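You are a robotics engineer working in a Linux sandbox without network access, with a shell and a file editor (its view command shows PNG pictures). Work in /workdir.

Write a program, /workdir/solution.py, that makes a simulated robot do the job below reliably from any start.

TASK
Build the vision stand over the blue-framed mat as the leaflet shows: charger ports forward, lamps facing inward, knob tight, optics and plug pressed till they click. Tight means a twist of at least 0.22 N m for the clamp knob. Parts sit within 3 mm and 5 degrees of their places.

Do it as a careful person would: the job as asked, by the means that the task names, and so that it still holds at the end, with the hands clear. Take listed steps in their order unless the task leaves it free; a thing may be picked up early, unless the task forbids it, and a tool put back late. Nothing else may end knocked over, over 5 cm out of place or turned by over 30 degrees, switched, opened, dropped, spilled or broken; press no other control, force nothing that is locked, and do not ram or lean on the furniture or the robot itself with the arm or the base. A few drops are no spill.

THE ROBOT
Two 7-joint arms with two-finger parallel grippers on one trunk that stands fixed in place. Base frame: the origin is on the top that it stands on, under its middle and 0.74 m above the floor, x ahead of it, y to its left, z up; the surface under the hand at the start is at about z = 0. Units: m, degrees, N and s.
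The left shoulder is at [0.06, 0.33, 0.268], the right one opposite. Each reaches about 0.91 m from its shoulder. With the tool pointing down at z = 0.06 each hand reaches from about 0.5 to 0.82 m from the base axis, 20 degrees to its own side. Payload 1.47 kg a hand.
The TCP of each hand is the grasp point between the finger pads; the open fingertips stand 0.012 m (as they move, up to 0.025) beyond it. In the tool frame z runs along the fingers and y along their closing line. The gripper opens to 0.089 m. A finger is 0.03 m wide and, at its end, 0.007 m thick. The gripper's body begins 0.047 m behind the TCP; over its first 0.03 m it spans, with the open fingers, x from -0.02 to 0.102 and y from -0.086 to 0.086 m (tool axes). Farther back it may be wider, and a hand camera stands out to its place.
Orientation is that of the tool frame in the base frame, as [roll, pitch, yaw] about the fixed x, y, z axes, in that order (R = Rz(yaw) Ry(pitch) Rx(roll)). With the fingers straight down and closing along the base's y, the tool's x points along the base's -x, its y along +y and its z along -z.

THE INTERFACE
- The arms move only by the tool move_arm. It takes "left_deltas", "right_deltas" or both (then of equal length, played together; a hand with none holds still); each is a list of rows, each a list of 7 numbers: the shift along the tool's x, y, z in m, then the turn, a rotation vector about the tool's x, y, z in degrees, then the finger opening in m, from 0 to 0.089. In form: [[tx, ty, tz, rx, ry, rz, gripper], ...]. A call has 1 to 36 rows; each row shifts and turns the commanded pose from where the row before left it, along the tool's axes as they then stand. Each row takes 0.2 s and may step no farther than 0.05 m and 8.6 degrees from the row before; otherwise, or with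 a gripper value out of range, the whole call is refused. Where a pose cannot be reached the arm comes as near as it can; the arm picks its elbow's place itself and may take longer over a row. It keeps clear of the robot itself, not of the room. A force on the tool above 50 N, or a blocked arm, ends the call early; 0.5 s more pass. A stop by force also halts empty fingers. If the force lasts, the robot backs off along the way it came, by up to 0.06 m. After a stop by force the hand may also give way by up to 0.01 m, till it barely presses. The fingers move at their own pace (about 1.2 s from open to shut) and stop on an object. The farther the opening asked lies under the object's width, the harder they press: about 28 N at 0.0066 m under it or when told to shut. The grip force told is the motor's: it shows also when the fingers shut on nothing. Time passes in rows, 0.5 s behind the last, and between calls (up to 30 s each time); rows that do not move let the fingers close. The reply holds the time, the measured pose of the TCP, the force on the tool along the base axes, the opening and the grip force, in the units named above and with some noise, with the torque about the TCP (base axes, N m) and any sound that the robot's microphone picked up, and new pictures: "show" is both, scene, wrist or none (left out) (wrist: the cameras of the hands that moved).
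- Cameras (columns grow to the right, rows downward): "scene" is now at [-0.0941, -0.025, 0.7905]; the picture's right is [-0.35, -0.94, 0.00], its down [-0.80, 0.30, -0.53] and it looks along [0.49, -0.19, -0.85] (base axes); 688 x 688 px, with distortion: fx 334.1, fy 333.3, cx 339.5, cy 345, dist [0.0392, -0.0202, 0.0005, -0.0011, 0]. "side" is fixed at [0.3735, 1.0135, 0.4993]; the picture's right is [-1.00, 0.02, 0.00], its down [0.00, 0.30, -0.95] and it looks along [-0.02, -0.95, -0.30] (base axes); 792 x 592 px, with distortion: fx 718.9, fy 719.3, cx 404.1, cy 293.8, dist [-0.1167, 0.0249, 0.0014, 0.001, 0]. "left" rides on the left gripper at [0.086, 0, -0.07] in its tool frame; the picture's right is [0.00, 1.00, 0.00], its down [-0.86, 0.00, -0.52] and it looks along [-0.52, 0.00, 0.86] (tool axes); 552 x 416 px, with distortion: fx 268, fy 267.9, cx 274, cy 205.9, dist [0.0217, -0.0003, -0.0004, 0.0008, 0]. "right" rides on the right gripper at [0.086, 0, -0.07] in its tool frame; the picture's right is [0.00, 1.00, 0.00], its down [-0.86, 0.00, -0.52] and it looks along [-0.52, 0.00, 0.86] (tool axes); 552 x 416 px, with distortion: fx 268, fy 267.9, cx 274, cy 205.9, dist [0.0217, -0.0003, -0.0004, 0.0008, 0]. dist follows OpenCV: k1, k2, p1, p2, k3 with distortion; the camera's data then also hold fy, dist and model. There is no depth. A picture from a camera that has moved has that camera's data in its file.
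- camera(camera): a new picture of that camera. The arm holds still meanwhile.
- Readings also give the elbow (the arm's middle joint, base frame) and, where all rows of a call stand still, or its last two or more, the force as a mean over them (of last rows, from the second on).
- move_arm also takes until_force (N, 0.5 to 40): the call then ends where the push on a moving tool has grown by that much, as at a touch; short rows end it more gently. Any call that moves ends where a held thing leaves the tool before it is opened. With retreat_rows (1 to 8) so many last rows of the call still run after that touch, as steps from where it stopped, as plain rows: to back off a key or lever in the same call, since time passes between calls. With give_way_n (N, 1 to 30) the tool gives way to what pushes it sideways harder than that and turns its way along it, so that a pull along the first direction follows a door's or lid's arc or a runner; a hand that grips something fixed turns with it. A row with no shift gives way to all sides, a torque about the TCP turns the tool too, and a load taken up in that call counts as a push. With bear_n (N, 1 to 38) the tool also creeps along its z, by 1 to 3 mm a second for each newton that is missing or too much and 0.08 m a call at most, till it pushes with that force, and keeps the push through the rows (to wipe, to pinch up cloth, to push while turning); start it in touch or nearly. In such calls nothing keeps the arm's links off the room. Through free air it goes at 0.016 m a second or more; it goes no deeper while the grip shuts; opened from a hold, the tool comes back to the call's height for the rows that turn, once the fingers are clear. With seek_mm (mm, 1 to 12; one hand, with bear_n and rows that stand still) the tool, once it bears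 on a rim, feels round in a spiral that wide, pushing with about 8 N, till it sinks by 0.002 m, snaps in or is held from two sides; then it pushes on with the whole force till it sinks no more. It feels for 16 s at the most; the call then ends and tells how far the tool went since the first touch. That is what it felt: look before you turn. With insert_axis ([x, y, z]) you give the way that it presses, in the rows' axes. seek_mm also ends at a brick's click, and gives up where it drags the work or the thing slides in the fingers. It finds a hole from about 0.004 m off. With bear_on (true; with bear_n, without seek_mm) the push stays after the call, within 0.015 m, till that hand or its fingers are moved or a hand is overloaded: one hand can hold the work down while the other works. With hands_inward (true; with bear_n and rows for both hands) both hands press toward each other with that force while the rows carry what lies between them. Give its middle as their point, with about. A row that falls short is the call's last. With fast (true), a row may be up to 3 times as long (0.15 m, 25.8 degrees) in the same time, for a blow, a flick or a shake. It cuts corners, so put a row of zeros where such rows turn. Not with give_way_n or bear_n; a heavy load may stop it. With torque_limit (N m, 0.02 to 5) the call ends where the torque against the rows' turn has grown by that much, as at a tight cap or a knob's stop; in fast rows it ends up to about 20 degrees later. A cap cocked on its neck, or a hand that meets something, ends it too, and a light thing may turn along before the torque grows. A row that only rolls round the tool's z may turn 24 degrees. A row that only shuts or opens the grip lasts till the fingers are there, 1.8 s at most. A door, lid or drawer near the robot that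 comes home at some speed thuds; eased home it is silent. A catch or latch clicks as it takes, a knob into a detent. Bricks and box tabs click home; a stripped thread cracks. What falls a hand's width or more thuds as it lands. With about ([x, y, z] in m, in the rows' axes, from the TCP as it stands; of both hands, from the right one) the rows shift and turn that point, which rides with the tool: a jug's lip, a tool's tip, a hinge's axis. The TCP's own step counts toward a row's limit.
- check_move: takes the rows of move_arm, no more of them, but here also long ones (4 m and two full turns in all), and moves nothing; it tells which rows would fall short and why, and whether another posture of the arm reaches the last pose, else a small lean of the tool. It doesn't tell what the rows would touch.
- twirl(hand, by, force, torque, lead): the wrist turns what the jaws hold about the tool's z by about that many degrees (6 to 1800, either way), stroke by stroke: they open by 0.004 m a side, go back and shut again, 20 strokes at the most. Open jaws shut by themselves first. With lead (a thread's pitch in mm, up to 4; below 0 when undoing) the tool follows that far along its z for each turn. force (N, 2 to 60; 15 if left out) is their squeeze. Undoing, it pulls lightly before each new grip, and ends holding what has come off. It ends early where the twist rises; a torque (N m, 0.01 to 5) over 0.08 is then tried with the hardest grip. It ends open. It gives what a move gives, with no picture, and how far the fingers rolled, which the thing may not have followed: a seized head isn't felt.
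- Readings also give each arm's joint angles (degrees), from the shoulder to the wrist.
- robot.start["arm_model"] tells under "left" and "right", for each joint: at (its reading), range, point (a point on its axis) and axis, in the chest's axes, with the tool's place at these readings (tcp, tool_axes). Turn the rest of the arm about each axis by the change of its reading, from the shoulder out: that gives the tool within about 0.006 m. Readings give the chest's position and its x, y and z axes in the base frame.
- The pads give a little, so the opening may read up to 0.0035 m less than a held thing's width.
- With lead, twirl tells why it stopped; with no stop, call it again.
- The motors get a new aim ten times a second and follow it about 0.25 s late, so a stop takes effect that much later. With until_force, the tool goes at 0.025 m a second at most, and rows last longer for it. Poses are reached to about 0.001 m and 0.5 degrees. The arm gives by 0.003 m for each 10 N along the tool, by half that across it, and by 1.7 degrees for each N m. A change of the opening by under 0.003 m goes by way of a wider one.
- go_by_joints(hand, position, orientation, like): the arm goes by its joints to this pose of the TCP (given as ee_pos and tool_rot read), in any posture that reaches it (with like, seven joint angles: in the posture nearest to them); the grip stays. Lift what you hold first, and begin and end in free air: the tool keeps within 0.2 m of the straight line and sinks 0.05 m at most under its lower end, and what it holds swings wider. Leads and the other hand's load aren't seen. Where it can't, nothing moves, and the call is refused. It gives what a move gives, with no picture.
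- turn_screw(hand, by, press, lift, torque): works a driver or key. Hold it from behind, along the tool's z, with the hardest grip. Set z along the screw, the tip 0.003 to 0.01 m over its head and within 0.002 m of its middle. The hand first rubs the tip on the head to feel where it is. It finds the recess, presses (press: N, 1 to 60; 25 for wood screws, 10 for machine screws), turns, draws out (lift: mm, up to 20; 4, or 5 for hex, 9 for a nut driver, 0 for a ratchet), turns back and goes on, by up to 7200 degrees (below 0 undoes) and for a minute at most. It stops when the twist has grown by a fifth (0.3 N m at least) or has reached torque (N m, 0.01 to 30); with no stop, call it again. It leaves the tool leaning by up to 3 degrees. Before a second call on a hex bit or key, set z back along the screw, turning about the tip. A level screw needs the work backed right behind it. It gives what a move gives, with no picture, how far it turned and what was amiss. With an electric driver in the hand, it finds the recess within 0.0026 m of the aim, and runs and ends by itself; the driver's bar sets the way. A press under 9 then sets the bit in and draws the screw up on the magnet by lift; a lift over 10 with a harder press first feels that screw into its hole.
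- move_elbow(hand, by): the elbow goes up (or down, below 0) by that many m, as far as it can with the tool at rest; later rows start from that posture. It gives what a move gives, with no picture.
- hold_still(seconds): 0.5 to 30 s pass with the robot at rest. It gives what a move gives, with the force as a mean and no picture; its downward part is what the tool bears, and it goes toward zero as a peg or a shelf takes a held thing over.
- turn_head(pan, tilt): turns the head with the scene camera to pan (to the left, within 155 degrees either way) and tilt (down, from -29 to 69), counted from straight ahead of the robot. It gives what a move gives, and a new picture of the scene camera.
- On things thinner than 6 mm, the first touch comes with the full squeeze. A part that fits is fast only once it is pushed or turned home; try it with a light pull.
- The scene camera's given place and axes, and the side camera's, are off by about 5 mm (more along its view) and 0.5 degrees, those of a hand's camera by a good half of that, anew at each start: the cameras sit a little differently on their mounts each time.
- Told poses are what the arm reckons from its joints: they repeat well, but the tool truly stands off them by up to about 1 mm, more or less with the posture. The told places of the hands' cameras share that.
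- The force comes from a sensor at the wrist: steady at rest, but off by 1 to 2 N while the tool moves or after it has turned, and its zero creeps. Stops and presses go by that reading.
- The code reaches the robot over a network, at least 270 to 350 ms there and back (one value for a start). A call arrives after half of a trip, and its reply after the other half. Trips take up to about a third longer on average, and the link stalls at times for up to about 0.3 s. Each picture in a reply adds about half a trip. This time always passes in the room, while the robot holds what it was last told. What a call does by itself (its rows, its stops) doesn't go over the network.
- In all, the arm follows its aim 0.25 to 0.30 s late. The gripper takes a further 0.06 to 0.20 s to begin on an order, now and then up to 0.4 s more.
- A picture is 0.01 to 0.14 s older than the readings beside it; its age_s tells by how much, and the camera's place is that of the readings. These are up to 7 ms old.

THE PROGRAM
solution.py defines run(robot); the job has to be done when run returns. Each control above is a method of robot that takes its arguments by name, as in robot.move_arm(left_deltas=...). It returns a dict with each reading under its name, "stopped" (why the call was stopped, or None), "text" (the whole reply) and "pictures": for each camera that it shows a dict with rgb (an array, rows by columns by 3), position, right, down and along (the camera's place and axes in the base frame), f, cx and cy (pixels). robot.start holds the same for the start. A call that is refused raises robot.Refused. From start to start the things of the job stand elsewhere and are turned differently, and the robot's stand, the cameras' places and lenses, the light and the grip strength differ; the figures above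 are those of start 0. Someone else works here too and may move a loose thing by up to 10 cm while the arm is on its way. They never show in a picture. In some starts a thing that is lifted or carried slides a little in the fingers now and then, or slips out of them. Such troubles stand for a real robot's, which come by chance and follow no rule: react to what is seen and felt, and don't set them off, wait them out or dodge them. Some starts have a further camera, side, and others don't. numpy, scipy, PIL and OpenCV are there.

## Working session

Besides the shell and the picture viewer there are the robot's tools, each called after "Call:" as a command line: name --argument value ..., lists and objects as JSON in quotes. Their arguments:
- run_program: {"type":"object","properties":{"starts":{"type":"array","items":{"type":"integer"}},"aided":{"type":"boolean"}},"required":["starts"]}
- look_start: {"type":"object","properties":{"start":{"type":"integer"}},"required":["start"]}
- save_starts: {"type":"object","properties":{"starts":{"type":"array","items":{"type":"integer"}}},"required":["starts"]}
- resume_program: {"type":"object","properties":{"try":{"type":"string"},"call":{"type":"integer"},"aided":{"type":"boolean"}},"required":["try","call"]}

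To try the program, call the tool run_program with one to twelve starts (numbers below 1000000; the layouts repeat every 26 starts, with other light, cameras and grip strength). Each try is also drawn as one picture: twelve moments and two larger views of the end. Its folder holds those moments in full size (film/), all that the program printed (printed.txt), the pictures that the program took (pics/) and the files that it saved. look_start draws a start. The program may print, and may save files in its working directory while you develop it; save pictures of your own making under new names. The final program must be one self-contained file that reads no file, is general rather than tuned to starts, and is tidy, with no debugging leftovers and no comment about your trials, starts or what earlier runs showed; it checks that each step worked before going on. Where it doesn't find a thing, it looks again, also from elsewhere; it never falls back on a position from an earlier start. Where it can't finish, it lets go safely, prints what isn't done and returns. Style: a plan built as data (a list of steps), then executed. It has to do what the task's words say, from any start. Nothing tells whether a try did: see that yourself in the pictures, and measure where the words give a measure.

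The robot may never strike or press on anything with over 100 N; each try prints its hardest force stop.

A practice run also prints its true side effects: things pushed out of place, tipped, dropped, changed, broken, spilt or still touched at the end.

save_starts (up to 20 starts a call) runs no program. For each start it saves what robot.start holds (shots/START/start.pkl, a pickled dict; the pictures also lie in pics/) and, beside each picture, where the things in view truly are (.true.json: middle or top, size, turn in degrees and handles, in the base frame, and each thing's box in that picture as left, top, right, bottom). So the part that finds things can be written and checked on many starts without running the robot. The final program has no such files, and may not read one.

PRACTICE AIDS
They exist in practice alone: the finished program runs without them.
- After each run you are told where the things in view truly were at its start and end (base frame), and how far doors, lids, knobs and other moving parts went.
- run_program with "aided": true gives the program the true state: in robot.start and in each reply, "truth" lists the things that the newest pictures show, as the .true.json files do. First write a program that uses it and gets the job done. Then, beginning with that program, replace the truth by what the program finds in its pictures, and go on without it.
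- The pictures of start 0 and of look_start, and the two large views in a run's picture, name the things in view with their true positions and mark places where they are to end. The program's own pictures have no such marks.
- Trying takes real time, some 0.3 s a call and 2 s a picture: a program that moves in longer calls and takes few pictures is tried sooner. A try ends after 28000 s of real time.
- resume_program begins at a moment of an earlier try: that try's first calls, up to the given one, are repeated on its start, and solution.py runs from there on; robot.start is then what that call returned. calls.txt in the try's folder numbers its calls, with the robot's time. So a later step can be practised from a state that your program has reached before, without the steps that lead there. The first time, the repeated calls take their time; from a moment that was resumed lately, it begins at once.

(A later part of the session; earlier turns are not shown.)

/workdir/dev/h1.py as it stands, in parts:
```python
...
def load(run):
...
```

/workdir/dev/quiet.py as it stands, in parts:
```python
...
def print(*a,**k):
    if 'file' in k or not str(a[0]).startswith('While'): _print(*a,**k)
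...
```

```bash
cd /workdir && cat src/46_find.py; cat dev/h1.py dev/h2.py | head -120; cat dev/spy.py | head -120
```

```text
# ---------------------------------------------------------------- finding parts

# The ratings above which a sighting is worth a closer look, is trusted, and is beyond doubt.
LEAST_RATING, SURE, CLEAR = 0.2, 0.33, 0.5


@dataclass(eq=False)
class Part(Body):
    """A part as it was seen, how well the pictures bore it out, and those pictures."""
    kind: Kind
    rating: float = 1.0
    pictures: tuple = ()
    studied: bool = False

    @property
    def tilt(self):
        return float(angle_between(self.T[:3, 2], EZ))

    @property
    def top_side(self):
        """The normal, in the part's axes, of that side of it which is most nearly on top."""
        up = self.T[2, :3]
        return unit(up * (abs(up) == abs(up).max() if self.kind.sides or abs(up[2]) > 0.75 else [1, 1, 0]))

    @property
    def level(self):
        return angle_between(self.top_side, self.T[2, :3]) < 1

    @property
    def uncertain(self):
        """Whether the part calls for a close look before it is taken."""
        return not self.studied and (self.rating < CLEAR or self.tilt > 1 or self.kind in TWO_FACED)

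    def at(self, T):
        return replace(self, T=T)

    def off(self, T):
        """By what distance and angle the part is off that pose, as far as its symmetry lets one tell."""
        period = 360 / self.kind.sides if self.kind.sides else 1e-3
        spin = heading((inverse(T) @ self.T)[:, 0]) % period
        return (np.linalg.norm(self.middle - self.at(T).middle),
                max(angle_between(self.T[:3, 2], T[:3, 2]), min(spin, period - spin)))

    def collides(self, bodies):
        return any(np.mean(a.distance(b.cloud) < MM) > 0.3
                   for body in self.beside(bodies, 0) for a, b in ((self, body), (body, self)))

    def hover(self, bodies):
        """How far the part would drop till it met the table or one of the bodies; below zero if sunk in.

        What is strung on the column may stay at any height.
        """
        if any(body.shape is COLUMN.shape and body.distance(self.T[None, :3, 3])[0] < 0 for body in bodies):
            return 0.0
        points, graze = self.cloud, 1.5 * MM
        drops = np.arange(-5 * MM, min(points[:, 2].min(), 0.03), 0.5 * MM)
        met = np.zeros(len(drops), bool)
        for body in self.beside(bodies, 0.01):
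            met |= np.mean(body.distance(points - (drops[:, None, None] + graze) * EZ) < -graze, 1) > 0.01
        return drops[met][0] * (not met[0]) if met.any() else points[:, 2].min()


def best_views(points, pictures, others, count=5):
    """The nearest pictures that show most of the points."""
    points = points[::len(points) // 25 + 1]
    nearest = sorted(pictures, key=lambda picture: np.linalg.norm(picture.eye - points.mean(0)))
    return list(itertools.islice((p for p in nearest if p.shows(points, others).mean() > 0.4), count))


def rated(part, pictures, others):
    colour = stencil_of(part.shape).match(part.T[None], pictures)[0][0]
    edges = edge_support(part, pictures, others)
    sunk = [-body.distance(part.cloud).min() for body in part.beside(others, 0)
            if part.tilt > 1 or body.shape is not RACK]
    rests = ramp(max([abs(part.hover(others))] + sunk), 6 * MM, 2 * MM)
    return replace(part, rating=np.sqrt(colour) * edges * rests, pictures=tuple(pictures))


def levelled(part):
    """The part turned about its middle till its top side is level."""
    up = part.T[2, :3]
    square = turn(unit(np.cross(part.top_side, up)), angle_between(part.top_side, up))
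    return part.at(part.T @ pose(part.shape.middle) @ square @ pose(-part.shape.middle))


def settle(part, pictures, others):
    """The part's pose made exact by the edges in the pictures that show it best."""
    def leaning(part):
        return rated(part.at(fit(part, pictures, (2, 2, 2, 9, 9, 9), others, (4, 3, 2, 2), search=8)), pictures, others)

    def resting(part):
        part = part.at(fit(part, pictures, (3, 3, 3, 0, 0, 7), others, (3,), search=10))
        part = part.at(shift(z=-part.hover(others)) @ part.T)
        return rated(part.at(fit(part, pictures, (3, 3, 0.3, 0, 0, 8), others)), pictures, others)

    pictures, others = best_views(part.cloud, pictures, others), part.beside(others, 0.12)
    if len(pictures) < 2:
        return replace(part, rating=0.0)
    if part.tilt > 1:
        options = [part := leaning(part), resting(levelled(part))]
    else:
        options = [part := resting(part)]
        if 0.15 < part.rating < CLEAR and any(body.distance(part.cloud).min() < 2 * MM for body in others):
            options.append(leaning(part))
    return max(options, key=lambda option: option.rating * (1 if option.level else 0.8))


def evidence(part, pictures, others):
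    """How much more of the part's edges and prints the pictures bear out than they deny."""
    length, _, _, found = edge_hits(part, pictures, others)
    total = length @ (found - 0.3)
    for prism, picture in itertools.product(part.shape.prints, pictures):
        points, normals, _ = (values[prism.holds(part.shape.skin[0])] for values in part.shape.skin)
        weights = np.sum(unit(apply(inverse(part.T), picture.eye) - points) * normals, 1) - 0.15
        seen = (weights > 0) & picture.shows(apply(part.T, points), others)
        columns, rows = np.round(picture.project(points[seen], part.T)).astype(int).T
        total += 2 * weights[seen] @ (picture.colours[COLOURS.index(prism.colour), rows, columns] / 255 - 0.25)
    return total


def oriented(part, pictures, others):
    """The part in that one of the turns with the same outline which suits its edges and its prints best."""
    def turned(T, axis, angle):
        return T @ pose(part.shape.middle) @ turn(axis, angle) @ pose(-part.shape.middle)

    pictures, others = best_views(part.cloud, pictures, others), part.beside(others, 0.12)
    if part.kind is COLLAR and part.tilt > 120:
        return part.at(turned(part.T, EX, 180))
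    if part.kind not in TWO_FACED or not pictures:
        return part
    ways = 2 if np.ptp((part.shape.high - part.shape.low)[:2]) < 5 * MM else 1
    fits = [fit(part.at(turned(part.T, EZ, angle)), pictures, (2, 2, 0.3, 0, 0, 3), others, search=6)
            for angle in (0, 90)[:ways]]
    halves, overs = (0, 180)[:2 // part.kind.sides], (0, 180)[:ways]
    options = [(evidence(part.at(turned(turned(T, EZ, half), EX, over)), pictures, others), 90 * quarter + half, over)
               for quarter, T in enumerate(fits) for half in halves for over in overs]
    log('oriented', [round(o[0]) for o in options])
    _, angle, over = max(options)
    return part.at(turned(turned(part.T, EZ, angle), EX, over))


def ledges(places, bodies):
    """The rough heights at which a part may have come to rest, each with the places over which it may."""
    tops = np.vstack([apply(body.T, body.shape.skin[0][body.shape.skin[1] @ body.T[2, :3] > 0.9]) for body in bodies])
    tops = tops[among(tops, places) & (tops[:, 2] > 1.5 * DECK - MM)]
    heights = DECK * np.round((tops[:, 2] + MM) / DECK)
    return [(0, places), (DECK, places)] + [(height, tops[heights == height]) for height in np.unique(heights)]


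def supports(point, ledge, bodies):
    """The heights to try for a part that seems to rest near the point, on a ledge that high."""
    if ledge > DECK:
        return ledge + DECK * np.array([-0.45, -0.1, 0.25])
    raised = any(body.distance(np.r_[point[:2], DECK / 2][None])[0] < 5 * MM for body in bodies)
    return (0, DECK / 3, DECK) if raised else (0,)


def sightings(kind, pictures, places, others, upright):
    """The best guesses at where a part of this kind stands upright, or lies in some other way."""
    stencil, middle, size = stencil_of(kind.shape), kind.patch.mean(0), np.ptp(kind.patch, axis=0)
    attitudes = kind.attitudes([0] if upright else [50, 90, 120, 180]) @ pose(-middle)
    pattern = np.vstack([apply(T, kind.patch[::len(attitudes)]) for T in attitudes])
    reach = 2 * MM + size.max() / 10
    offsets = lattice((-reach, -reach), (reach + MM, reach + MM), reach / (1 + reach // 0.006)) if upright else [0]
    spots = []
    for ledge, region in ledges(places, others):
        heights = ledge + (middle[2] if upright else size.min() / 2)
        heights = heights + size[2] * (np.linspace(-0.4, 0.4, 6) if upright and size[2] > 0.05 else np.zeros(1))
        some = colour_spots(pictures, kind.colour, heights, pattern, region)
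        some = some[np.all([body.distance(some) > 2 * MM for body in others], 0)]
        spots.extend(np.insert(some, 3, ledge, 1)[:2 if ledge > DECK else 14 if upright else 8])
    starts = []
    for *spot, ledge in thinned(np.reshape(spots, (-1, 4)), 0.012):
        if len(near := best_views(spot + 4 * MM * directions(9), pictures, others, 4)) > 1:
            poses = np.vstack([pose(np.add(spot, offset)) @ attitudes for offset in offsets])
            poses = np.vstack([stencil.standing(poses, support) for support in supports(spot, ledge, others)])
            scores = stencil.scores(poses, near)
            starts.append((scores.max(), poses[np.argsort(-scores)[:3 if upright else 8]], near))
    spread = (3, 3, 1.5, 0, 0, 8) if upright else (2.5, 2.5, 0.7, 9, 9, 14)
    guesses = [guess for _, poses, near in sorted(starts, key=lambda start: -start[0])[:10]
               for guess in zip(*stencil.climb(poses, near, spread, rounds=7, tries=30))]
    found = []
    for T, score in sorted(guesses, key=lambda guess: -guess[1]):
        part = Part(kind.shape, T, kind)
        twins = sum(np.linalg.norm(part.middle - other.middle) < 0.01 for other in found)
        enough = 5 if any(other.rating > CLEAR for other in found) else 16
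        if score > 0.3 and len(found) < enough and twins < 2 and not part.collides(others):
            found.append(settle(part, pictures, others))
    return found


def find_parts(kinds, pictures, places, others, weighed=lambda part: part, hunches=()):
    """The parts of these kinds that the pictures show at the places, apart from the other bodies."""
    def guess(kind, others, upright):
        return map(weighed, sightings(kind, pictures, places, others, upright))

    def choose(least):
        chosen = []
        for part in sorted(guesses, key=lambda part: -part.rating * (1 if part.tilt < 1 else 0.8)):
            wanted = kinds.count(part.kind) > sum(other.kind is part.kind for other in chosen)
            if wanted and part.rating > least and not part.collides(chosen):
                chosen.append(part)
        return chosen

    guesses = [weighed(settle(hunch, pictures, others)) for hunch in hunches if hunch.kind in kinds]
    guesses += [part for kind in Counter(kinds) for part in guess(kind, others, True)]
    sure = choose(0.55)
    for kind in Counter(kinds) - Counter(part.kind for part in sure):
        guesses += [*guess(kind, others + sure, False), *(guess(kind, others + sure, True) if sure else ())]
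    return choose(LEAST_RATING)


import glob,os,time
for f in sorted(glob.glob('/workdir/src/*.py')): exec(compile(open(f).read(),f,'exec'))
for f in ('dev/pic0.py','dev/mont.py'): exec(open('/workdir/'+f).read())
import pickle
log=lambda *a:None
truth_near=truth_in_hand=note=lambda *a:''
sys.path.insert(0,'/workdir')
np.set_printoptions(precision=2,suppress=True,linewidth=170)
def crop(pic,bodies,size=300,span=None,gam=0.7,centre=None,flip=True):
    """zoomed crop round the first body with edges drawn"""
    b=bodies[0] if bodies else None
    c3=b.middle if centre is None else centre
    c=pic.project(c3); r=(span or b.shape.radius*1.25)/pic.pixel_size(c3); k=size/(2*r)
    im=cv2.warpAffine(pic.rgb,np.array([[k,0,size/2-k*c[0]],[0,k,size/2-k*c[1]]]),(size,size),flags=cv2.INTER_CUBIC)
    im=(255*(im/255.)**gam).astype(np.uint8)
    for b in bodies:
        p,t,bd,_=b.shape.edges(apply(inverse(b.T),pic.eye)); uv=(pic.project(p,b.T)-c)*k+size/2
        for u,x in zip(uv,bd):
            if abs(u).max()<5000: cv2.circle(im,tuple(np.round(u*4).astype(int).tolist()),3,(0,255,255) if x else (255,0,255),-1,cv2.LINE_AA,2)
    return np.ascontiguousarray(im[::-1,::-1]) if flip else im
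def ortho(pic,T,xr,yr,res,grid=10,gam=0.7):
    p=Pic.__new__(Pic); p.rgb=pic.rgb; p.f=np.diag(pic.K)[:2]; p.c=pic.K[:2,2]; p.dist=np.zeros(5); p.T=pic.T
    return p.ortho(T,xr,yr,res,grid,gam)
def label(im,t): cv2.putText(im,t,(2,im.shape[0]-4),0,0.42,(0,0,0),3); cv2.putText(im,t,(2,im.shape[0]-4),0,0.42,(255,255,0),1); return im
def load(run):
    if isinstance(run,int): run=glob.glob('/workdir/runs/%03d_*'%run)[0]
    M={}; out=[]
    if os.path.exists(run+'/p.pks'):
        D=dict(pics=[]); fh=open(run+'/p.pks','rb')
        while True:
            try: d=pickle.load(fh)
            except Exception: break
            if 'rgb' in d: D['pics'].append(d)
            elif 'plate' in d: D['plate']=d['plate']; M[d['hand']]=Mount(d['error'])
            else: D['pics'][d['id']].update(d)
    else: D=pickle.load(open(run+'/p.pkl','rb'))
    for d in D['pics']:
        p=Picture.__new__(Picture); p.__dict__.update({k:v for k,v in d.items() if k not in('error','tool')})
        p.mount=M.setdefault(d['hand'],Mount(d['error'])); p.fingers=Body(fingers_shape(round(d['width'],4)),d['tool']); out.append(p)
    D['pics']=out; D['mounts']=M; D['start']=int(run.split('start')[-1]); return D
def measure(shape,obs,spread=(3,3,0,0,0,3),jit=0.3,prior=1.0,reach=2,masked=True,only=False,quiet=False):
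    """obs: list of (T, pictures, others). Prints fitted prism dimensions."""
    K=len(shape.prisms); rows=[];res=[];W=[]; npic=sum(len(o[1]) for o in obs); n=6*K+6*len(obs)+3*npic+1; k=0
    for gi,(T,pics,others) in enumerate(obs):
        for p in pics:
            m=Match(Body(shape,T),p,reach,others,masked); P=m.points; k+=1
            if not len(P): continue
            r=m.misses(T); G=np.array([(m.misses(T@pose(1e-4*e))-r)*10 for e in np.eye(3)]).T  # px per mm
            J=np.zeros((len(P),n)); done=np.zeros(len(P),bool)
            for i,pr in list(enumerate(shape.prisms))[::-1]:
                mid=np.full(len(P),(pr.top+pr.bottom)/2)
                on=(abs(pr.distance(P[:,0],P[:,1],mid))<1e-6)&(P[:,2]>pr.bottom-1e-6)&(P[:,2]<pr.top+1e-6)&~done; done|=on
                d=(P[:,:2]-pr.at)/pr.half; rod_=abs(pr.corner-pr.half[0])<1e-9
                J[on,6*i]=((G[:,0]*d[:,0]+rod_*G[:,1]*d[:,1])/2)[on]; J[on,6*i+1]=0 if rod_ else (G[:,1]*d[:,1]/2)[on]
                J[on,6*i+2]=G[on,0]*(pr.at[0]!=0); J[on,6*i+3]=G[on,1]*(pr.at[1]!=0)
                thin=pr.top-pr.bottom<0.3*MM
                J[on,6*i+4]=(G[:,2]*(abs(P[:,2]-pr.bottom)<1e-6))[on]*(not thin); J[on,6*i+5]=(G[:,2]*(abs(P[:,2]-pr.top)<1e-6))[on]*(not thin)
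            pv=pose(apply(T,shape.middle))
            for a in range(6):
                e=np.zeros(6); e[a]=1e-4 if a<3 else np.radians(.1); J[:,6*K+6*gi+a]=(m.misses(pv@nudge(e)@inverse(pv)@T)-r)*10
            o=6*K+6*len(obs)+3*(k-1); J[:,o:o+3]=G
            a,b=[p.sample(p.smooth(),(m.pixels+s*2*m.normals)[None])[0].mean(1) for s in(1,-1)]; J[:,-1]=(a-b)/(a+b+10)
            rows.append(J);res.append(r);W.append(m.weights*(m.bounding if only else 1))
    J=np.vstack(rows);r=np.concatenate(res);W=np.concatenate(W)
    sp=np.r_[[prior]*(6*K),list(spread)*len(obs),[jit]*(3*npic),1]+1e-6; x=np.zeros(n)
    for tol in (reach,reach,1,1,.7,.7,.7):
        w=W/(1+((r+J@x)/tol)**2)**2; H=J.T*w@J+np.diag(sp**-2); x=-np.linalg.solve(H,J.T*w@r)
    sd=np.sqrt(np.diag(np.linalg.inv(H)))
    print('res %.3f -> %.3f  bias %.2f'%(np.median(abs(r[W>.2])),np.median(abs((r+J@x)[W>.2])),x[-1]))
    if not quiet:
      for i,pr in enumerate(shape.prisms):
        v=np.r_[2*pr.half,pr.at,pr.bottom,pr.top]/MM
        print('  ',pr.colour,' '.join('%s %.4g>%.2f'%(nm,a,a+d) for nm,a,d,s in zip(('sx','sy','x','y','z0','z1'),v,x[6*i:],sd[6*i:]) if s<0.5*prior))
    return x
def recal(D,quiet=True):
    B=Bench.__new__(Bench); D['plates']={}
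    for h,m in D['mounts'].items():
        B.plate=Body(PLATE,D['plate']); a=Arm.__new__(Arm); a.mount=m; e=step_of(m.error)
        r=B.calibrate(a,[p for p in D['pics'] if p.hand==h and p.tag=='cal']); D['plates'][h]=B.plate.T
        if not quiet: print(D['start'],h,round(r,2),(step_of(m.error)-e)*1e3,B.plate.T[:3,3]*1e3)
    return D
import lay
NAMES={'side lamp':'side lamp','charger':'demo charger','purple pin':None}
def bench(D):
    class R: start=pickle.load(open(f'/workdir/shots/{D["start"]%26}/start.pkl','rb'))
    B=Bench(R); B.plate=Body(PLATE,D['plate']); return B
def miss(part,s):
    nm=part.kind.name; nm='corner peg' if 'peg' in nm else NAMES.get(nm,nm)
    ts=[t for t in lay.truth(s%26) if t['name']==nm]
    if not ts: return 0,0,0
    t=min(ts,key=lambda t:np.linalg.norm(part.middle-t['centre']))
    dy={'side lamp':-90,'part nest':90,'demo charger':90,'camera arm':90}.get(nm,0); per=360/part.kind.sides if part.kind.sides else 0
    return np.linalg.norm(part.middle-t['centre'])*1e3,part.tilt-t['tilt'],((heading(part.T[:,0])-t['yaw']-dy+per/2)%per-per/2 if per and not t['tilt'] else 0)
import sys
exec(open('dev/h1.py').read())
def helds():
    for d in pickle.load(open('/tmp/held.pkl','rb')):
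        p=Picture.__new__(Picture); p.__dict__.update({k:d[k] for k in('rgb','K','size','told','spheres')}); p.mount=Mount(d['error']); p.fingers=Body(fingers_shape(round(d['width'],3)),d['tool'])
        kind=next(k for k in KIT if k.name==d['name'])
        yield d,p,Part(kind.shape,d['T'],kind)
import re
def events(run,pat):
    last=0
    for l in open('runs/'+run+'/log.txt'):
        if l.startswith('    pic'): last=int(l.split()[1])
        elif re.search(pat,l): yield last,l
def kind_of(n): return next(k for k in KIT if k.name.endswith(n))
def unslim(d):
    p=Picture.__new__(Picture); p.__dict__.update({k:d[k] for k in('K','size','told','spheres')}); p.rgb=cv2.imdecode(d['rgb'],1); p.mount=Mount(d['error']); p.fingers=Body(fingers_shape(round(d['width'],3)),d['tool']); return p
def studies(pat):
    for d in pickle.load(open('/tmp/study.pkl','rb')):
        if re.search(pat,d['name']): yield d,[unslim(p) for p in d['pics']],bench(d),kind_of(d['name'])
def world(s,k):
    w=pickle.load(open('dev/worlds.pkl','rb'))[s]; B=bench(w); B.__class__=Builder; K={k.name:k for k in KIT}
    B.loose=[Part(K[n].shape,T,K[n],1,(),True) for n,T,r in w['loose']]; B.things=w['things']; B.calibrated=list(B.arms)
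    for a in B.arms: a.q=REST.copy(); a.told=a.chain.forward(a.q); a.waiting=a.bulk()
    for st in PLAN[:k]:
        B.forget(next(p for p in B.loose if p.kind is st.kind)); B.built[st]=Part(st.kind.shape,B.goal(st),st.kind)
    return B
def dropped(seed):
import time as _time, pickle as _pickle
np.set_printoptions(precision=2,suppress=True,linewidth=200)
_LOG=open('log.txt','w')
def log(*a): print(*a,file=_LOG,flush=True)
class Spy:
    def __init__(s,robot): s._r=robot; s.start=robot.start; s.Refused=robot.Refused; s.n=0; s.t0=_time.time(); s.truth=robot.start.get('truth'); s.last=robot.start; s.inside=0
    def __getattr__(s,name):
        def call(**kw):
            s.n+=1; t=_time.time()
            h=kw.get('hand') or kw.get('camera') or ('left' if 'left_deltas' in kw else 'right')
            opts={k:v for k,v in kw.items() if k not in('hand','camera','left_deltas','right_deltas','position','orientation','like')}
            rows=kw.get(h+'_deltas')
            head=f'  #{s.n} {name} {h[0]} '+(f'{len(rows)}r ' if rows else '')+(str(opts) if opts else '')
            try: o=getattr(s._r,name)(**kw)
            except s.Refused as e: log(head,'REFUSED',np.array(kw.get('like',[])),e); s.n-=1; raise
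            s.inside+=_time.time()-t
            if 'truth' in o and o['truth']: s.truth=o['truth']
            notes=[l for l in o['text'].split('\n') if not l.startswith(('left_','right_','chest','head','clock','left joints allow','right joints allow','truth','taken'))]
            if h+'_ee_pos' in o:
                s.last=o
                dq=' dq%.0f'%abs(np.array(kw['like'])-o[h+'_joint angles']).max()+' q'+str(np.round(o[h+'_joint angles']).astype(int)) if 'like' in kw else ''
                log(head,'t',o['clock'],'p',np.array(o[h+'_ee_pos'])*1000,'F',np.array(o[h+'_contact_force']),'M',np.array(o[h+'_ft_torque']),'w',round(o[h+'_gripper_width']*1000,1),o[h+'_grip_force'],dq,*notes)
            else: log(head,*[n[:300] for n in notes])
            return o
        return call
def slim(p):
    return dict(rgb=p.rgb,K=p.K,size=p.size,told=p.told,error=p.mount.error,spheres=p.spheres,hand=getattr(p,'hand',None),width=getattr(p,'width',None),tool=p.fingers.T if p.fingers else None,tag=getattr(p,'tag',None),q=getattr(p,'q',None),n=getattr(p,'n',None),extra=getattr(p,'extra',None))
import traceback as _tb, cProfile as _cp, resource as _res
_PF=open('p.pks','wb'); _N=[0]
def dump(**d): _pickle.dump(d,_PF); _PF.flush()
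_pic=Arm.picture
def _picture(self,*a,**k):
    p=_pic(self,*a,**k); p.hand=self.name; p.width=self.width; p.q=self.q; p.n=self.robot.n; p.id=_N[0]; _N[0]+=1; dump(**slim(p),truth=self.robot.truth); log('    pic',p.id); return p
Arm.picture=_picture
_cal=Bench.calibrate
def _calibrate(self,arm,pictures):
    ok=_cal(self,arm,pictures); dump(plate=self.plate.T,hand=arm.name,error=arm.mount.error); return ok
Bench.calibrate=_calibrate
def guarded(f):
    def run(robot):
        robot=Spy(robot); pr=_cp.Profile()
        if PROFILE: pr.enable()
        try: f(robot)
        except Exception as e: log(_tb.format_exc()); print('CRASH',repr(e)[:150])
        if PROFILE: pr.disable(); pr.dump_stats('prof')
        print(round(_time.time()-robot.t0),round(robot.inside),'cpu',round(_time.process_time()),'MB',_res.getrusage(0).ru_maxrss//1000,_time.strftime('%X'))
    return run
PROFILE=False
run=guarded(run)
def truth_near(robot,part):
    ts=[t for t in robot.truth or [] if part.kind.name.split()[-1] in t['name'].split()[-1]]
    if not ts: return ''
    t=min(ts,key=lambda t:np.linalg.norm(part.middle-t['centre'])); return 'TRUE',t['centre'],t['yaw'],t['tilt'],t['foot_top_z']
def truth_in_hand(robot,held,arm):
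    t=truth_near(robot,held)
    return t and ('TRUE',np.round((np.array(t[1])-held.middle)@arm.T[:3,:3]*1e3,1),t[3])
def note(picture,tag,part):
    dump(id=picture.id,tag=tag,extra=[(part.kind.name,part.T)]); return ''
```

```bash
cd /workdir && cat src/70_grasp.py
```

```text
# ---------------------------------------------------------------- choosing grasps

AZIMUTHS = range(0, 360, 15)
PITCHES = (0, 15, -15, 30, -30, 45, -45, 60, -60, 90, -90, 75, -75, 110, -110, 135, -135, 180)
# How far the pads sit aside of the handle's middle, and how far their tips pass it.
OFFSETS = np.mgrid[-0.015:0.0151:0.002 * 1.25, 0:1, -0.006:0.0201:0.002].reshape(3, -1).T
LEAST_GAP = 2.5 * MM
OVERTRAVEL = 2.5 * MM  # Left free under the fingers where they are to press a part in.
TABLE = Plane(shift(z=0.6 * MM))
KEEP_OUT = Shape(rod(140, 0, 200, 'any'), spacing=10)


def slackness(face):
    """For each of OFFSETS, how poorly a pad holds a face, whose points are given in the tool's axes."""
    x, _, z = np.moveaxis(face - OFFSETS[:, None], -1, 0)
    inside = np.min([PAD_WIDTH * MM / 2 - abs(x), -z, PAD_LENGTH * MM + z], 0)
    weights = ramp(inside, 0, MM) + 1e-9
    weights /= weights.sum(1, keepdims=True)
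    spread = np.sqrt(np.maximum(weights @ np.sum(face ** 2, 1) - np.sum((weights @ face) ** 2, 1), 0))
    cost = (2 * ramp(spread, 4.2 * MM, MM) + 1.5 * ramp(inside.max(1), 13 * MM, 3 * MM)
            + abs(OFFSETS[:, 0]) / 0.02 + abs(OFFSETS[:, 2] - 0.01) / 0.05)
    return np.where(inside.max(1) > 2.4 * MM, cost, np.inf)


@dataclass(frozen=True)
class Grasp:
    """A way to hold a kind of part by its handle: round its axis by the azimuth, leaning from it by the pitch."""
    kind: Kind
    azimuth: int
    pitch: int
    exact = True

    @property
    def width(self):
        return round(2 * self.kind.handle.half[int(self.azimuth % 180 == 0)], 4)

    @cache
    def frame(self):
        """The middle of what is held, with the tool's axes, in the part's frame."""
        handle = self.kind.handle
        return (shift(*handle.at, (handle.bottom + handle.top) / 2) @ turn(EZ, self.azimuth) @ DOWN
                @ turn(EY, self.pitch))

    def tool(self, offset=(0, 0, 0)):
        """The tool's pose in the part's frame."""
        return self.frame() @ pose(offset - tip_reach(self.width) * EZ)

    def twins(self):
        """The grasps that the part's symmetry makes the same as this one."""
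        period = 360 // self.kind.sides if self.kind.sides else AZIMUTHS.step
        return [replace(self, azimuth=azimuth) for azimuth in range(self.azimuth % period, 360, period)]

    def faces(self):
        handle = self.kind.handle
        flat, half = handle.half[int(self.azimuth % 180 != 0)] - handle.corner, (handle.top - handle.bottom) / 2
        face = np.mgrid[-flat:flat + 1e-6:MM, 0:1, -half:half + 1e-6:MM].reshape(3, -1).T
        return [apply(turn(EY, -self.pitch), face)]

    @lru_cache(600)
    def looseness(self):
        """For each of OFFSETS, how poorly the pads hold; infinite where the gripper is in the part's way."""
        clear = clears(self.tool(), self.width + 2 * LEAST_GAP, Body(self.kind.shape, pose()), OFFSETS)
        return np.where(clear, np.mean([slackness(face) for face in self.faces()], 0), np.inf)


@dataclass(frozen=True)
class Pinch(Grasp):
    """A hold from above on whatever the pads meet of a part. It may turn the part a little."""
    part: Body
    exact = False

    @cached_property
    def touch(self):
        """The frame of the hold, and the points that each pad meets first in that frame."""
        frame = (inverse(self.part.T) @ pose(self.part.cloud.mean(0)) @ turn(EZ, self.azimuth) @ DOWN
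                 @ turn(EY, self.pitch))
        points = apply(inverse(frame), np.r_[self.kind.shape.skin[0], self.kind.shape.creases[0]])
        points = points[abs(points[:, 0]) < PAD_WIDTH * MM / 2]
        faces = [points[side * points[:, 1] > np.max(side * points[:, 1]) - 1.5 * MM] for side in (1, -1)]
        middle = np.mean([face.mean(0) for face in faces], 0)
        return frame @ pose(middle), [(face - middle) * [1, 1, 0] for face in faces]

    @property
    def width(self):
        return round(2 * self.faces()[0][:, 1].max(), 3)

    def frame(self):
        return self.touch[0]

    def faces(self):
        return self.touch[1]

    def twins(self):
        return [self]


def grasps_of(part, yaw):
    kind = part.kind
    grasps = [Grasp(kind, azimuth, pitch) for pitch in PITCHES for azimuth in AZIMUTHS[::6 if kind.sides else 1]]
    pinches = [Pinch(kind, yaw + azimuth, pitch, Body(part.shape, part.T))
               for pitch in (0, 25, -25, 50, -50) for azimuth in range(0, 360, 15 if pitch else 10)]
    return grasps + [pinch for pinch in pinches if pinch.width < OPEN - 2 * LEAST_GAP]


@lru_cache(200)
def gripper_points(opening):
    """Points on the gripper, and how far each must keep off things."""
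    fingers, whole = fingers_shape(opening).cloud, thinned(gripper_shape(opening).cloud, 8 * MM)
    points = np.r_[fingers[fingers[:, 2] > -0.025], whole[whole[:, 2] <= -0.025]]
    return points, 0.8 * MM + 6 * MM * ramp(points[:, 2], 0, -0.07)


def clearances(tool, opening, body, offsets):
    """How much more room than they need the gripper's points near the body have, at each offset of the tool."""
    points, margins = gripper_points(opening)
    points, offsets = apply(tool, points), offsets @ tool[:3, :3].T
    middle = offsets.mean(0)
    near = body.distance(points + middle) - margins < 0.01 + np.linalg.norm(offsets - middle, axis=1).max()
    return body.distance(points[near] + offsets[:, None]) - margins[near]


def clears(tool, opening, body, offsets):
    return np.all(clearances(tool, opening, body, offsets) > 0, 1)


class Clutter:
    """Points at which things of unknown kinds seem to be, and how much an overlap with them costs."""

    def __init__(self, points, cost):
        self.tree, self.cost = cKDTree(points), cost

    def distance(self, points):
        return self.tree.query(points, distance_upper_bound=0.05)[0] - 2 * MM


class Site:
    """A part where it is to be taken up or set down, with all that is round it."""
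    exact, onward = True, 0.0

    def __init__(self, part, bodies, bench, cost=0.0):
        self.part, self.bench, self.cost = part, bench, cost
        self.room, *self.clutter = bench.surroundings
        self.bodies = part.beside(bodies + [Body(KEEP_OUT, arm.foot.T) for arm in bench.arms], 0.2)
        self.lean, self.crowding = cache(self.lean), cache(self.crowding)
        self.paths, self.access = cache(self.paths), cache(self.access)

    def lean(self, grasp):
        """How hard the tool's lean makes that grasp here."""
        _, across, along = self.part.T[2, :3] @ grasp.frame()[:3, :3]
        lean = np.degrees(np.arccos(np.clip(-along, -1, 1)))
        if lean > 66 or abs(across) > 0.65:
            return np.inf
        return (lean / 45) ** 2 + lean / 90 + 5 * abs(across) + 0.5 * (not grasp.exact)

    def tightness(self, tool, opening, offsets):
        """For each offset, how hard it is to keep the gripper clear; infinite where it is not."""
        cost = np.zeros(len(offsets))
        for body in (TABLE, self.room.wall, *self.bodies, *self.clutter):
            free = np.isfinite(cost)
            if free.any():
                room = clearances(tool, opening, body, offsets[free])
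                overlap = np.sqrt(np.sum(room <= 0, 1))
                blocked = body.cost * overlap if body in self.clutter else np.where(overlap, np.inf, 0)
                cost[free] += ramp(room.min(1, initial=0.01), 0.01, 0) ** 3 + blocked
        return cost

    def crowding(self, grasp):
        """For each of OFFSETS, how hard that grasp is here."""
        cost = grasp.twins()[0].looseness() / 2 + self.lean(grasp)
        free = np.isfinite(cost)
        cost[free] += self.tightness(self.part.T @ grasp.tool(), grasp.width + 2 * LEAST_GAP, OFFSETS[free])
        return cost

    def opening(self, grasp, index):
        """How wide the fingers can open here."""
        openings = [round(min(grasp.width + 2 * gap, OPEN), 4) for gap in (0.007, 0.005, 0.0035, LEAST_GAP)]
        costs = [self.tightness(self.part.T @ grasp.tool(), opening, OFFSETS[[index]])[0] for opening in openings]
        return next(opening for opening, cost in zip(openings, costs) if cost <= costs[-1] + 0.3)

    def paths(self, grasp, index):
        """Ways from free air down to the grasp: straight, slanting in toward the nearest arm's foot, or tips first."""
        def path(slant):
            return [pose(lift * EZ + max(lift - 0.02, 0) * slant) @ tool for lift in lifts[::-1]]

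        def clear(slant):
            offsets = (inverse(tool) @ path(slant))[:-1, :3, 3]
            swept = self.part.cloud[::5] + offsets[:-1, None] @ tool[:3, :3].T
            return all(clears(tool, grasp.width + 2 * LEAST_GAP, body, offsets).all()
                       and not (slant.any() and body.distance(swept).min() < 3 * MM)
                       for body in (self.room.wall, *self.bodies))

        tool = self.part.T @ grasp.tool(OFFSETS[index])
        away, lifts = self.bench.arms[0].from_foot(tool), self.lifts(self.bench.floor(self.part))
        shares = (0, 0.4, 0.9) if np.linalg.norm(away) > 0.15 else (0.7, 0.35, 0)
        slants = list(filter(clear, np.outer(shares, unit(away)))) or filter(clear, [tool[:3, 2] * [-1.2, -1.2, 0]])
        return [path(slant) for slant in slants]

    def lifts(self, floor):
        """The stages by which the part rises from here to above that floor."""
        return np.arange(0, max(floor + 0.02 - self.part.cloud[:, 2].min(), 0.07) + 0.02, 0.02)

    def access(self, arm, flip, grasp, index):
        """The arm's way down to the grasp: how awkward it is, and its poses."""
        for path in self.paths(grasp, index):
            for _, awkward in arm.postures(path, self.room, flip):
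                return awkward, path
        return np.inf, None


class Seat(Site):
    """A part's place in the stand. With a lift, it is let go that far above it, once it has found the way in."""

    def __init__(self, step, part, bench, lift):
        cost = (1 if step.finish == 'rest' else 3) + lift / (2 * step.depth * MM) if lift else 0
        height = lift or -OVERTRAVEL * (step.finish == 'click')
        super().__init__(part.at(shift(z=height) @ bench.goal(step)), bench.others(part), bench, cost)
        self.step, self.lift = step, lift
        self.twirled = step.finish == 'screw' and not lift

    def lean(self, grasp):
        return np.inf if self.twirled and grasp.pitch else super().lean(grasp)

    def crowding(self, grasp):
        return np.where(self.twirled & (abs(OFFSETS[:, 0]) > MM), np.inf, super().crowding(grasp))


class Spare(Site):
    """A free place, from which a part can be taken to one of its seats with another grasp.

    With a lift, the part is let go that far above it.
    """

    def __init__(self, part, T, bench, seats, lift):
        moved = part.at(shift(z=lift) @ T)
        facing = max(unit(arm.foot.middle - moved.middle)[:2] @ T[:2, 2] for arm in bench.calibrated)
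        super().__init__(moved, bench.others(part), bench, 4 + moved.tilt / 12 - 2 * facing + lift / (8 * MM))
        self.seats, self.exact = seats, angle_between(moved.top_side, part.top_side) > 1

    @cached_property
    def onward(self):
        """How much harder than allowed for it is to go on from here."""
        move = choose_move(self, self.seats, [], 4 + self.cost)
        return (max(move.cost + 1.5 - self.cost, 0) if move else 8) if self.seats else 0


def spares(part, bench, seats=()):
    """Sites at the roomiest places on the table or the plate, for the part as it lies or turned toward upright."""
    places = bench.table_points()
    places[:, 2] = DECK * (bench.plate.distance(places + DECK / 2 * EZ) < 0)
    taken = np.vstack([body.cloud for body in bench.others(bench.plate)]
                      + [bench.clutter(), apply(bench.plate.T, PLATE.creases[0][PLATE.creases[3] != 'blue'])])
    room = cKDTree(taken[:, :2]).query(places[:, :2])[0] - part.shape.radius
    x, y, _ = apply(inverse(bench.plate.T), places).T
    reaches = np.array([np.linalg.norm(places - arm.foot.T[:3, 3], axis=1) for arm in bench.calibrated])
    merit = (np.where(places[:, 2] > 0, ramp(room, 0.005, 0.025), ramp(room, 0.01, 0.06))
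             * ramp(x, -0.34, -0.26) * ramp(x, 0.2, 0.1) * ramp(y, -0.3, -0.22) * ramp(y, 0.42, 0.34)
             * np.sum(ramp(reaches, 0.2, 0.32) * ramp(reaches, 0.7, 0.6), 0) ** 0.5)
    sideways = [turn(EY, 90) @ turn(EZ, roll) for roll in range(0, 360 // (part.kind.sides or 4), 90)]
    attitudes = [pose(rotation=levelled(part).T[:3, :3])] + [pose()] * (part.tilt > 40) + sideways * (part.tilt > 130)
    sites = []
    for _ in range(3):
        place = places[merit.argmax()]
        if merit.max() > 0:
            merit = merit * (np.linalg.norm(places - place, axis=1) > 0.12)
            poses = [pose(place) @ turn(EZ, yaw) @ T @ pose(-part.shape.middle) for T in attitudes
                     for yaw in range(0, 360 if part.kind.sides or abs(T[2, 2]) < 0.9 else 1, 45)]
            sites += [Spare(part, T, bench, seats, lift * MM)
                      for T in stencil_of(part.shape).standing(np.array(poses), place[2])
                      for lift in ((0, 8, 16) if part.tilt > 130 and abs(T[2, 2]) < 0.1 else [0])]
    return sites


@dataclass
class Move:
    """One arm takes a part from one site to another. The two grasps are the same to a symmetric part."""
    cost: float
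    arm: Arm
    flip: int
    index: int
    source: Site
    take: Grasp
    target: Site
    give: Grasp

    @property
    def start(self):
        """The pose in which the tool takes hold."""
        return self.source.part.T @ self.take.tool(OFFSETS[self.index])

    def can_start(self, T):
        """Whether the tool at T is near enough to that pose for the pads to hold."""
        miss = (inverse(self.start) @ T)[:3, 3]
        alike = np.linalg.norm(OFFSETS - OFFSETS[self.index] - miss * [1, 0, 1], axis=1) < 2 * MM
        return np.linalg.norm(miss) < (7 if np.isfinite(self.take.looseness()[alike]).any() else 3) * MM


def choose_move(source, targets, failed, limit):
    """The easiest move from the source to one of the targets, or None.

    A move is chosen in stages, each of which turns a guessed cost into a known one. Every round takes the
    most hopeful move of each stage one stage further. The longer the search, the less it insists on the best.
    """
    def takes():
        for take in grasps_of(source.part, heading(source.bench.plate.T[:, 0])):
            yield source.lean(take) + min(target.cost for target in targets) + 2.2, gives(take)

    def gives(take):
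        for target in targets:
            for give in take.twins() if take.exact or not target.exact else ():
                yield source.crowding(take).min() + target.lean(give) + target.cost + 1.7, hands(take, target, give)

    def hands(take, target, give):
        costs = source.crowding(take) + target.crowding(give) + target.cost
        for arm, flip in itertools.product(source.bench.calibrated, (0, 1, -1)):
            move = Move(costs.min() + abs(flip), arm, flip, costs.argmin(), source, take, target, give)
            yield move.cost + 1.2, reaches(move, [(source, take), (target, give)])

    def reaches(move, ends):
        (site, grasp), *rest = ends
        tool = site.part.T @ grasp.tool(OFFSETS[move.index])
        move.cost += sum(weight for arm, T, weight in failed if arm is move.arm and close(tool, T, 0.02, 20))
        move.cost += site.access(move.arm, move.flip, grasp, move.index)[0]
        yield move.cost + 0.6 * len(rest), reaches(move, rest) if rest else sequel(move)

    def sequel(move):
        move.cost += move.target.onward
        yield move.cost, move

    queues, order = [[(0, 0, takes())] if targets else [], [], [], [], [], [], [(limit, 0, None)]], itertools.count(1)
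    while True:
        effort = sum(site.access.cache_info().misses + site.crowding.cache_info().misses / 3
                     for site in (source, *targets))
        cost, _, best = queues[-1][0]
        bound = cost / (1 + effort / 500) if best else cost
        if not any(queue and queue[0][0] < bound for queue in queues[:-1]):
            return best
        for queue, following in itertools.pairwise(queues):
            if queue and queue[0][0] < bound:
                for estimate, choice in heapq.heappop(queue)[2]:
                    heapq.heappush(following, (estimate, next(order), choice))
```

View /workdir/runs/037_start155/film.png

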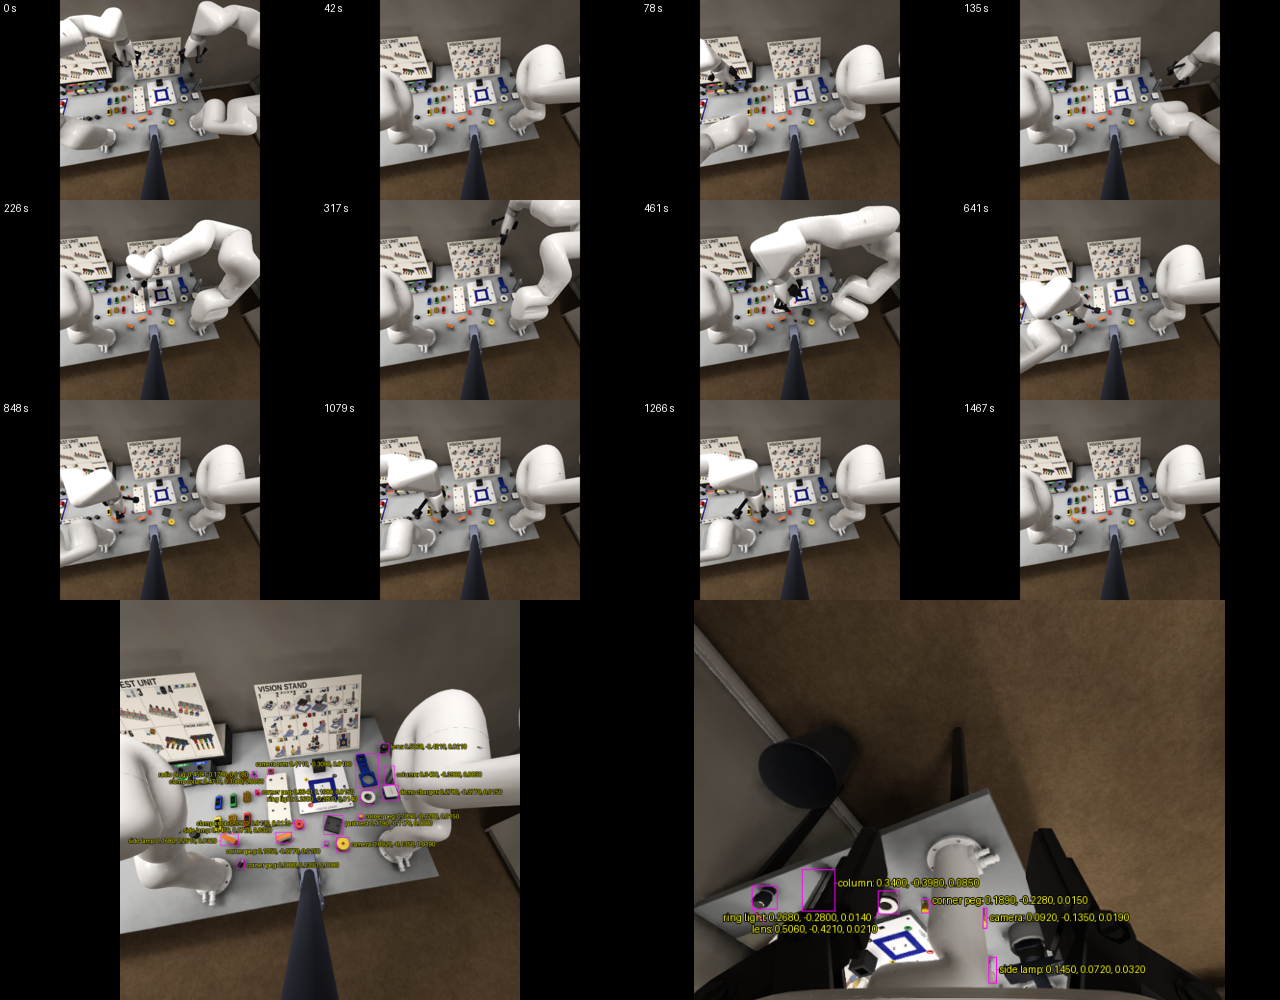

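```bash
cd /workdir && ls runs/037_start155/pics | head -4; cat runs/037_start155/pics/$(ls runs/037_start155/pics | grep json | sed -n 30p); python3 - <<'E'
import json,glob,numpy as np
for f in sorted(glob.glob('runs/037_start155/pics/*.json'),key=lambda f:int(f.split('/')[-1].split('_')[0]))[18:75]:
    d=json.load(open(f)); p=np.array(d['position']); a=np.array(d['along']); hit=p-a*p[2]/a[2]
    print(f.split('/')[-1][:-5],np.round(p,2),np.round(hit[:2],2),d.get('clock',''))
E
```

```text
000_left.json
000_left.png
000_right.json
000_right.png
{"position": [0.2028, 0.1453, 0.2854], "right": [0.7094, 0.7048, -0.0031], "down": [0.6125, -0.6144, 0.4974], "along": [0.3486, -0.3547, -0.8676], "f": 268.0, "cx": 274.0, "cy": 205.9, "fy": 267.9, "dist": [0.0217, -0.0003, -0.0004, 0.0008, 0], "model": "radial", "age_s": 0.078}071_right [ 0.56 -0.25  0.29] [ 0.56 -0.45] 
080_left [-0.17  0.2   0.29] [-0.02  0.05] 
085_left [0.61 0.35 0.29] [0.61 0.15] 
091_right [-0.07 -0.57  0.29] [ 0.07 -0.43] 
095_right [ 0.24 -0.05  0.21] [0.32 0.03] 
097_right [ 0.4  -0.05  0.21] [0.32 0.03] 
099_right [0.4  0.11 0.21] [0.32 0.03] 
102_right [0.24 0.11 0.21] [0.32 0.03] 
106_right [ 0.2  -0.09  0.29] [0.32 0.03] 
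108_right [ 0.44 -0.09  0.29] [0.32 0.03] 
110_right [0.44 0.15 0.29] [0.32 0.03] 
113_right [0.2  0.15 0.29] [0.32 0.03] 
115_right [ 0.35 -0.04  0.33] [ 0.26 -0.04] 
118_right [ 0.26 -0.25  0.33] [ 0.26 -0.34] 
121_right [0.37 0.35 0.29] [0.37 0.15] 
124_right [0.08 0.06 0.33] [0.17 0.06] 
127_right [ 0.42 -0.25  0.33] [ 0.43 -0.34] 
129_right [0.62 0.03 0.29] [0.48 0.17] 
133_right [ 0.52 -0.38  0.33] [ 0.59 -0.32] 
137_right [ 0.15 -0.12  0.33] [ 0.06 -0.12] 
140_right [0.47 0.12 0.33] [0.53 0.06] 
148_left [0.2  0.09 0.29] [0.06 0.23] 
153_right [ 0.13 -0.57  0.29] [ 0.27 -0.43] 
158_left [ 0.32 -0.06  0.3 ] [0.32 0.12] 
160_left [ 0.32 -0.06  0.14] [0.32 0.02] 
174_left [ 0.14 -0.13  0.21] [ 0.13 -0.01] 
176_left [ 0.24 -0.    0.21] [ 0.12 -0.02] 
178_left [0.11 0.1  0.21] [ 0.13 -0.02] 
180_left [ 0.03 -0.08  0.21] [ 0.13 -0.02] 
199_right [0.2  0.05 0.27] [-0.03 -0.18] 
201_right [0.2  0.05 0.11] [ 0.1  -0.04] 
209_right [0.24 0.15 0.1 ] [0.15 0.24] 
217_right [0.14 0.22 0.24] [0.17 0.22] 
220_right [0.17 0.25 0.24] [0.17 0.22] 
223_right [0.28 0.09 0.28] [0.09 0.34] 
231_left [0.13 0.22 0.33] [0.16 0.23] 
233_left [0.28 0.11 0.29] [0.16 0.23] 
235_left [0.17 0.26 0.33] [0.16 0.23] 
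237_left [0.14 0.25 0.33] [0.16 0.23] 
240_left [0.18 0.06 0.3 ] [0.17 0.23] 
242_left [0.34 0.23 0.3 ] [0.16 0.22] 
244_left [0.17 0.26 0.34] [0.17 0.23] 
246_left [0.13 0.22 0.34] [0.17 0.22] 
253_right [0.33 0.07 0.27] [0.09 0.29] 
255_right [0.25 0.15 0.11] [0.15 0.23] 
263_left [0.11 0.07 0.29] [0.17 0.22] 
265_left [0.29 0.11 0.29] [0.17 0.22] 
267_left [0.32 0.28 0.29] [0.17 0.22] 
269_left [0.14 0.25 0.33] [0.17 0.22] 
271_left [ 0.14 -0.01  0.32] [0.1  0.18] 
273_left [0.27 0.19 0.32] [0.09 0.16] 
275_left [0.13 0.26 0.35] [0.11 0.15] 
279_left [-0.06  0.12  0.32] [0.13 0.16] 
287_right [0.21 0.03 0.31] [-0.06  0.21] 
289_right [0.2  0.09 0.17] [0.05 0.18] 
297_right [0.26 0.2  0.14] [0.13 0.28] 
309_left [0.11 0.22 0.33] [0.17 0.16] 
```

```bash
cd /workdir && cat > dev/mt.py <<'E'
import sys,glob
from PIL import Image, ImageDraw
run=sys.argv[1]; ids=sys.argv[2:]
w,h=414,312; n=4
W=Image.new('RGB',(w*n,h*((len(ids)+n-1)//n)))
for i,k in enumerate(ids):
    f=glob.glob(f'/workdir/runs/{run}/pics/{int(k):03d}_*.png')[0]
    im=Image.open(f).convert('RGB').resize((w,h),Image.LANCZOS); ImageDraw.Draw(im).text((3,3),f.split('/')[-1],fill=(255,255,0))
    W.paste(im,(w*(i%n),h*(i//n)))
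W.save('/tmp/m.png')
E
python3 dev/mt.py 037_start155 95 97 99 102 158 160 174 176 199 201 209 217 253 255 289 297
```

```text
(no output)
```

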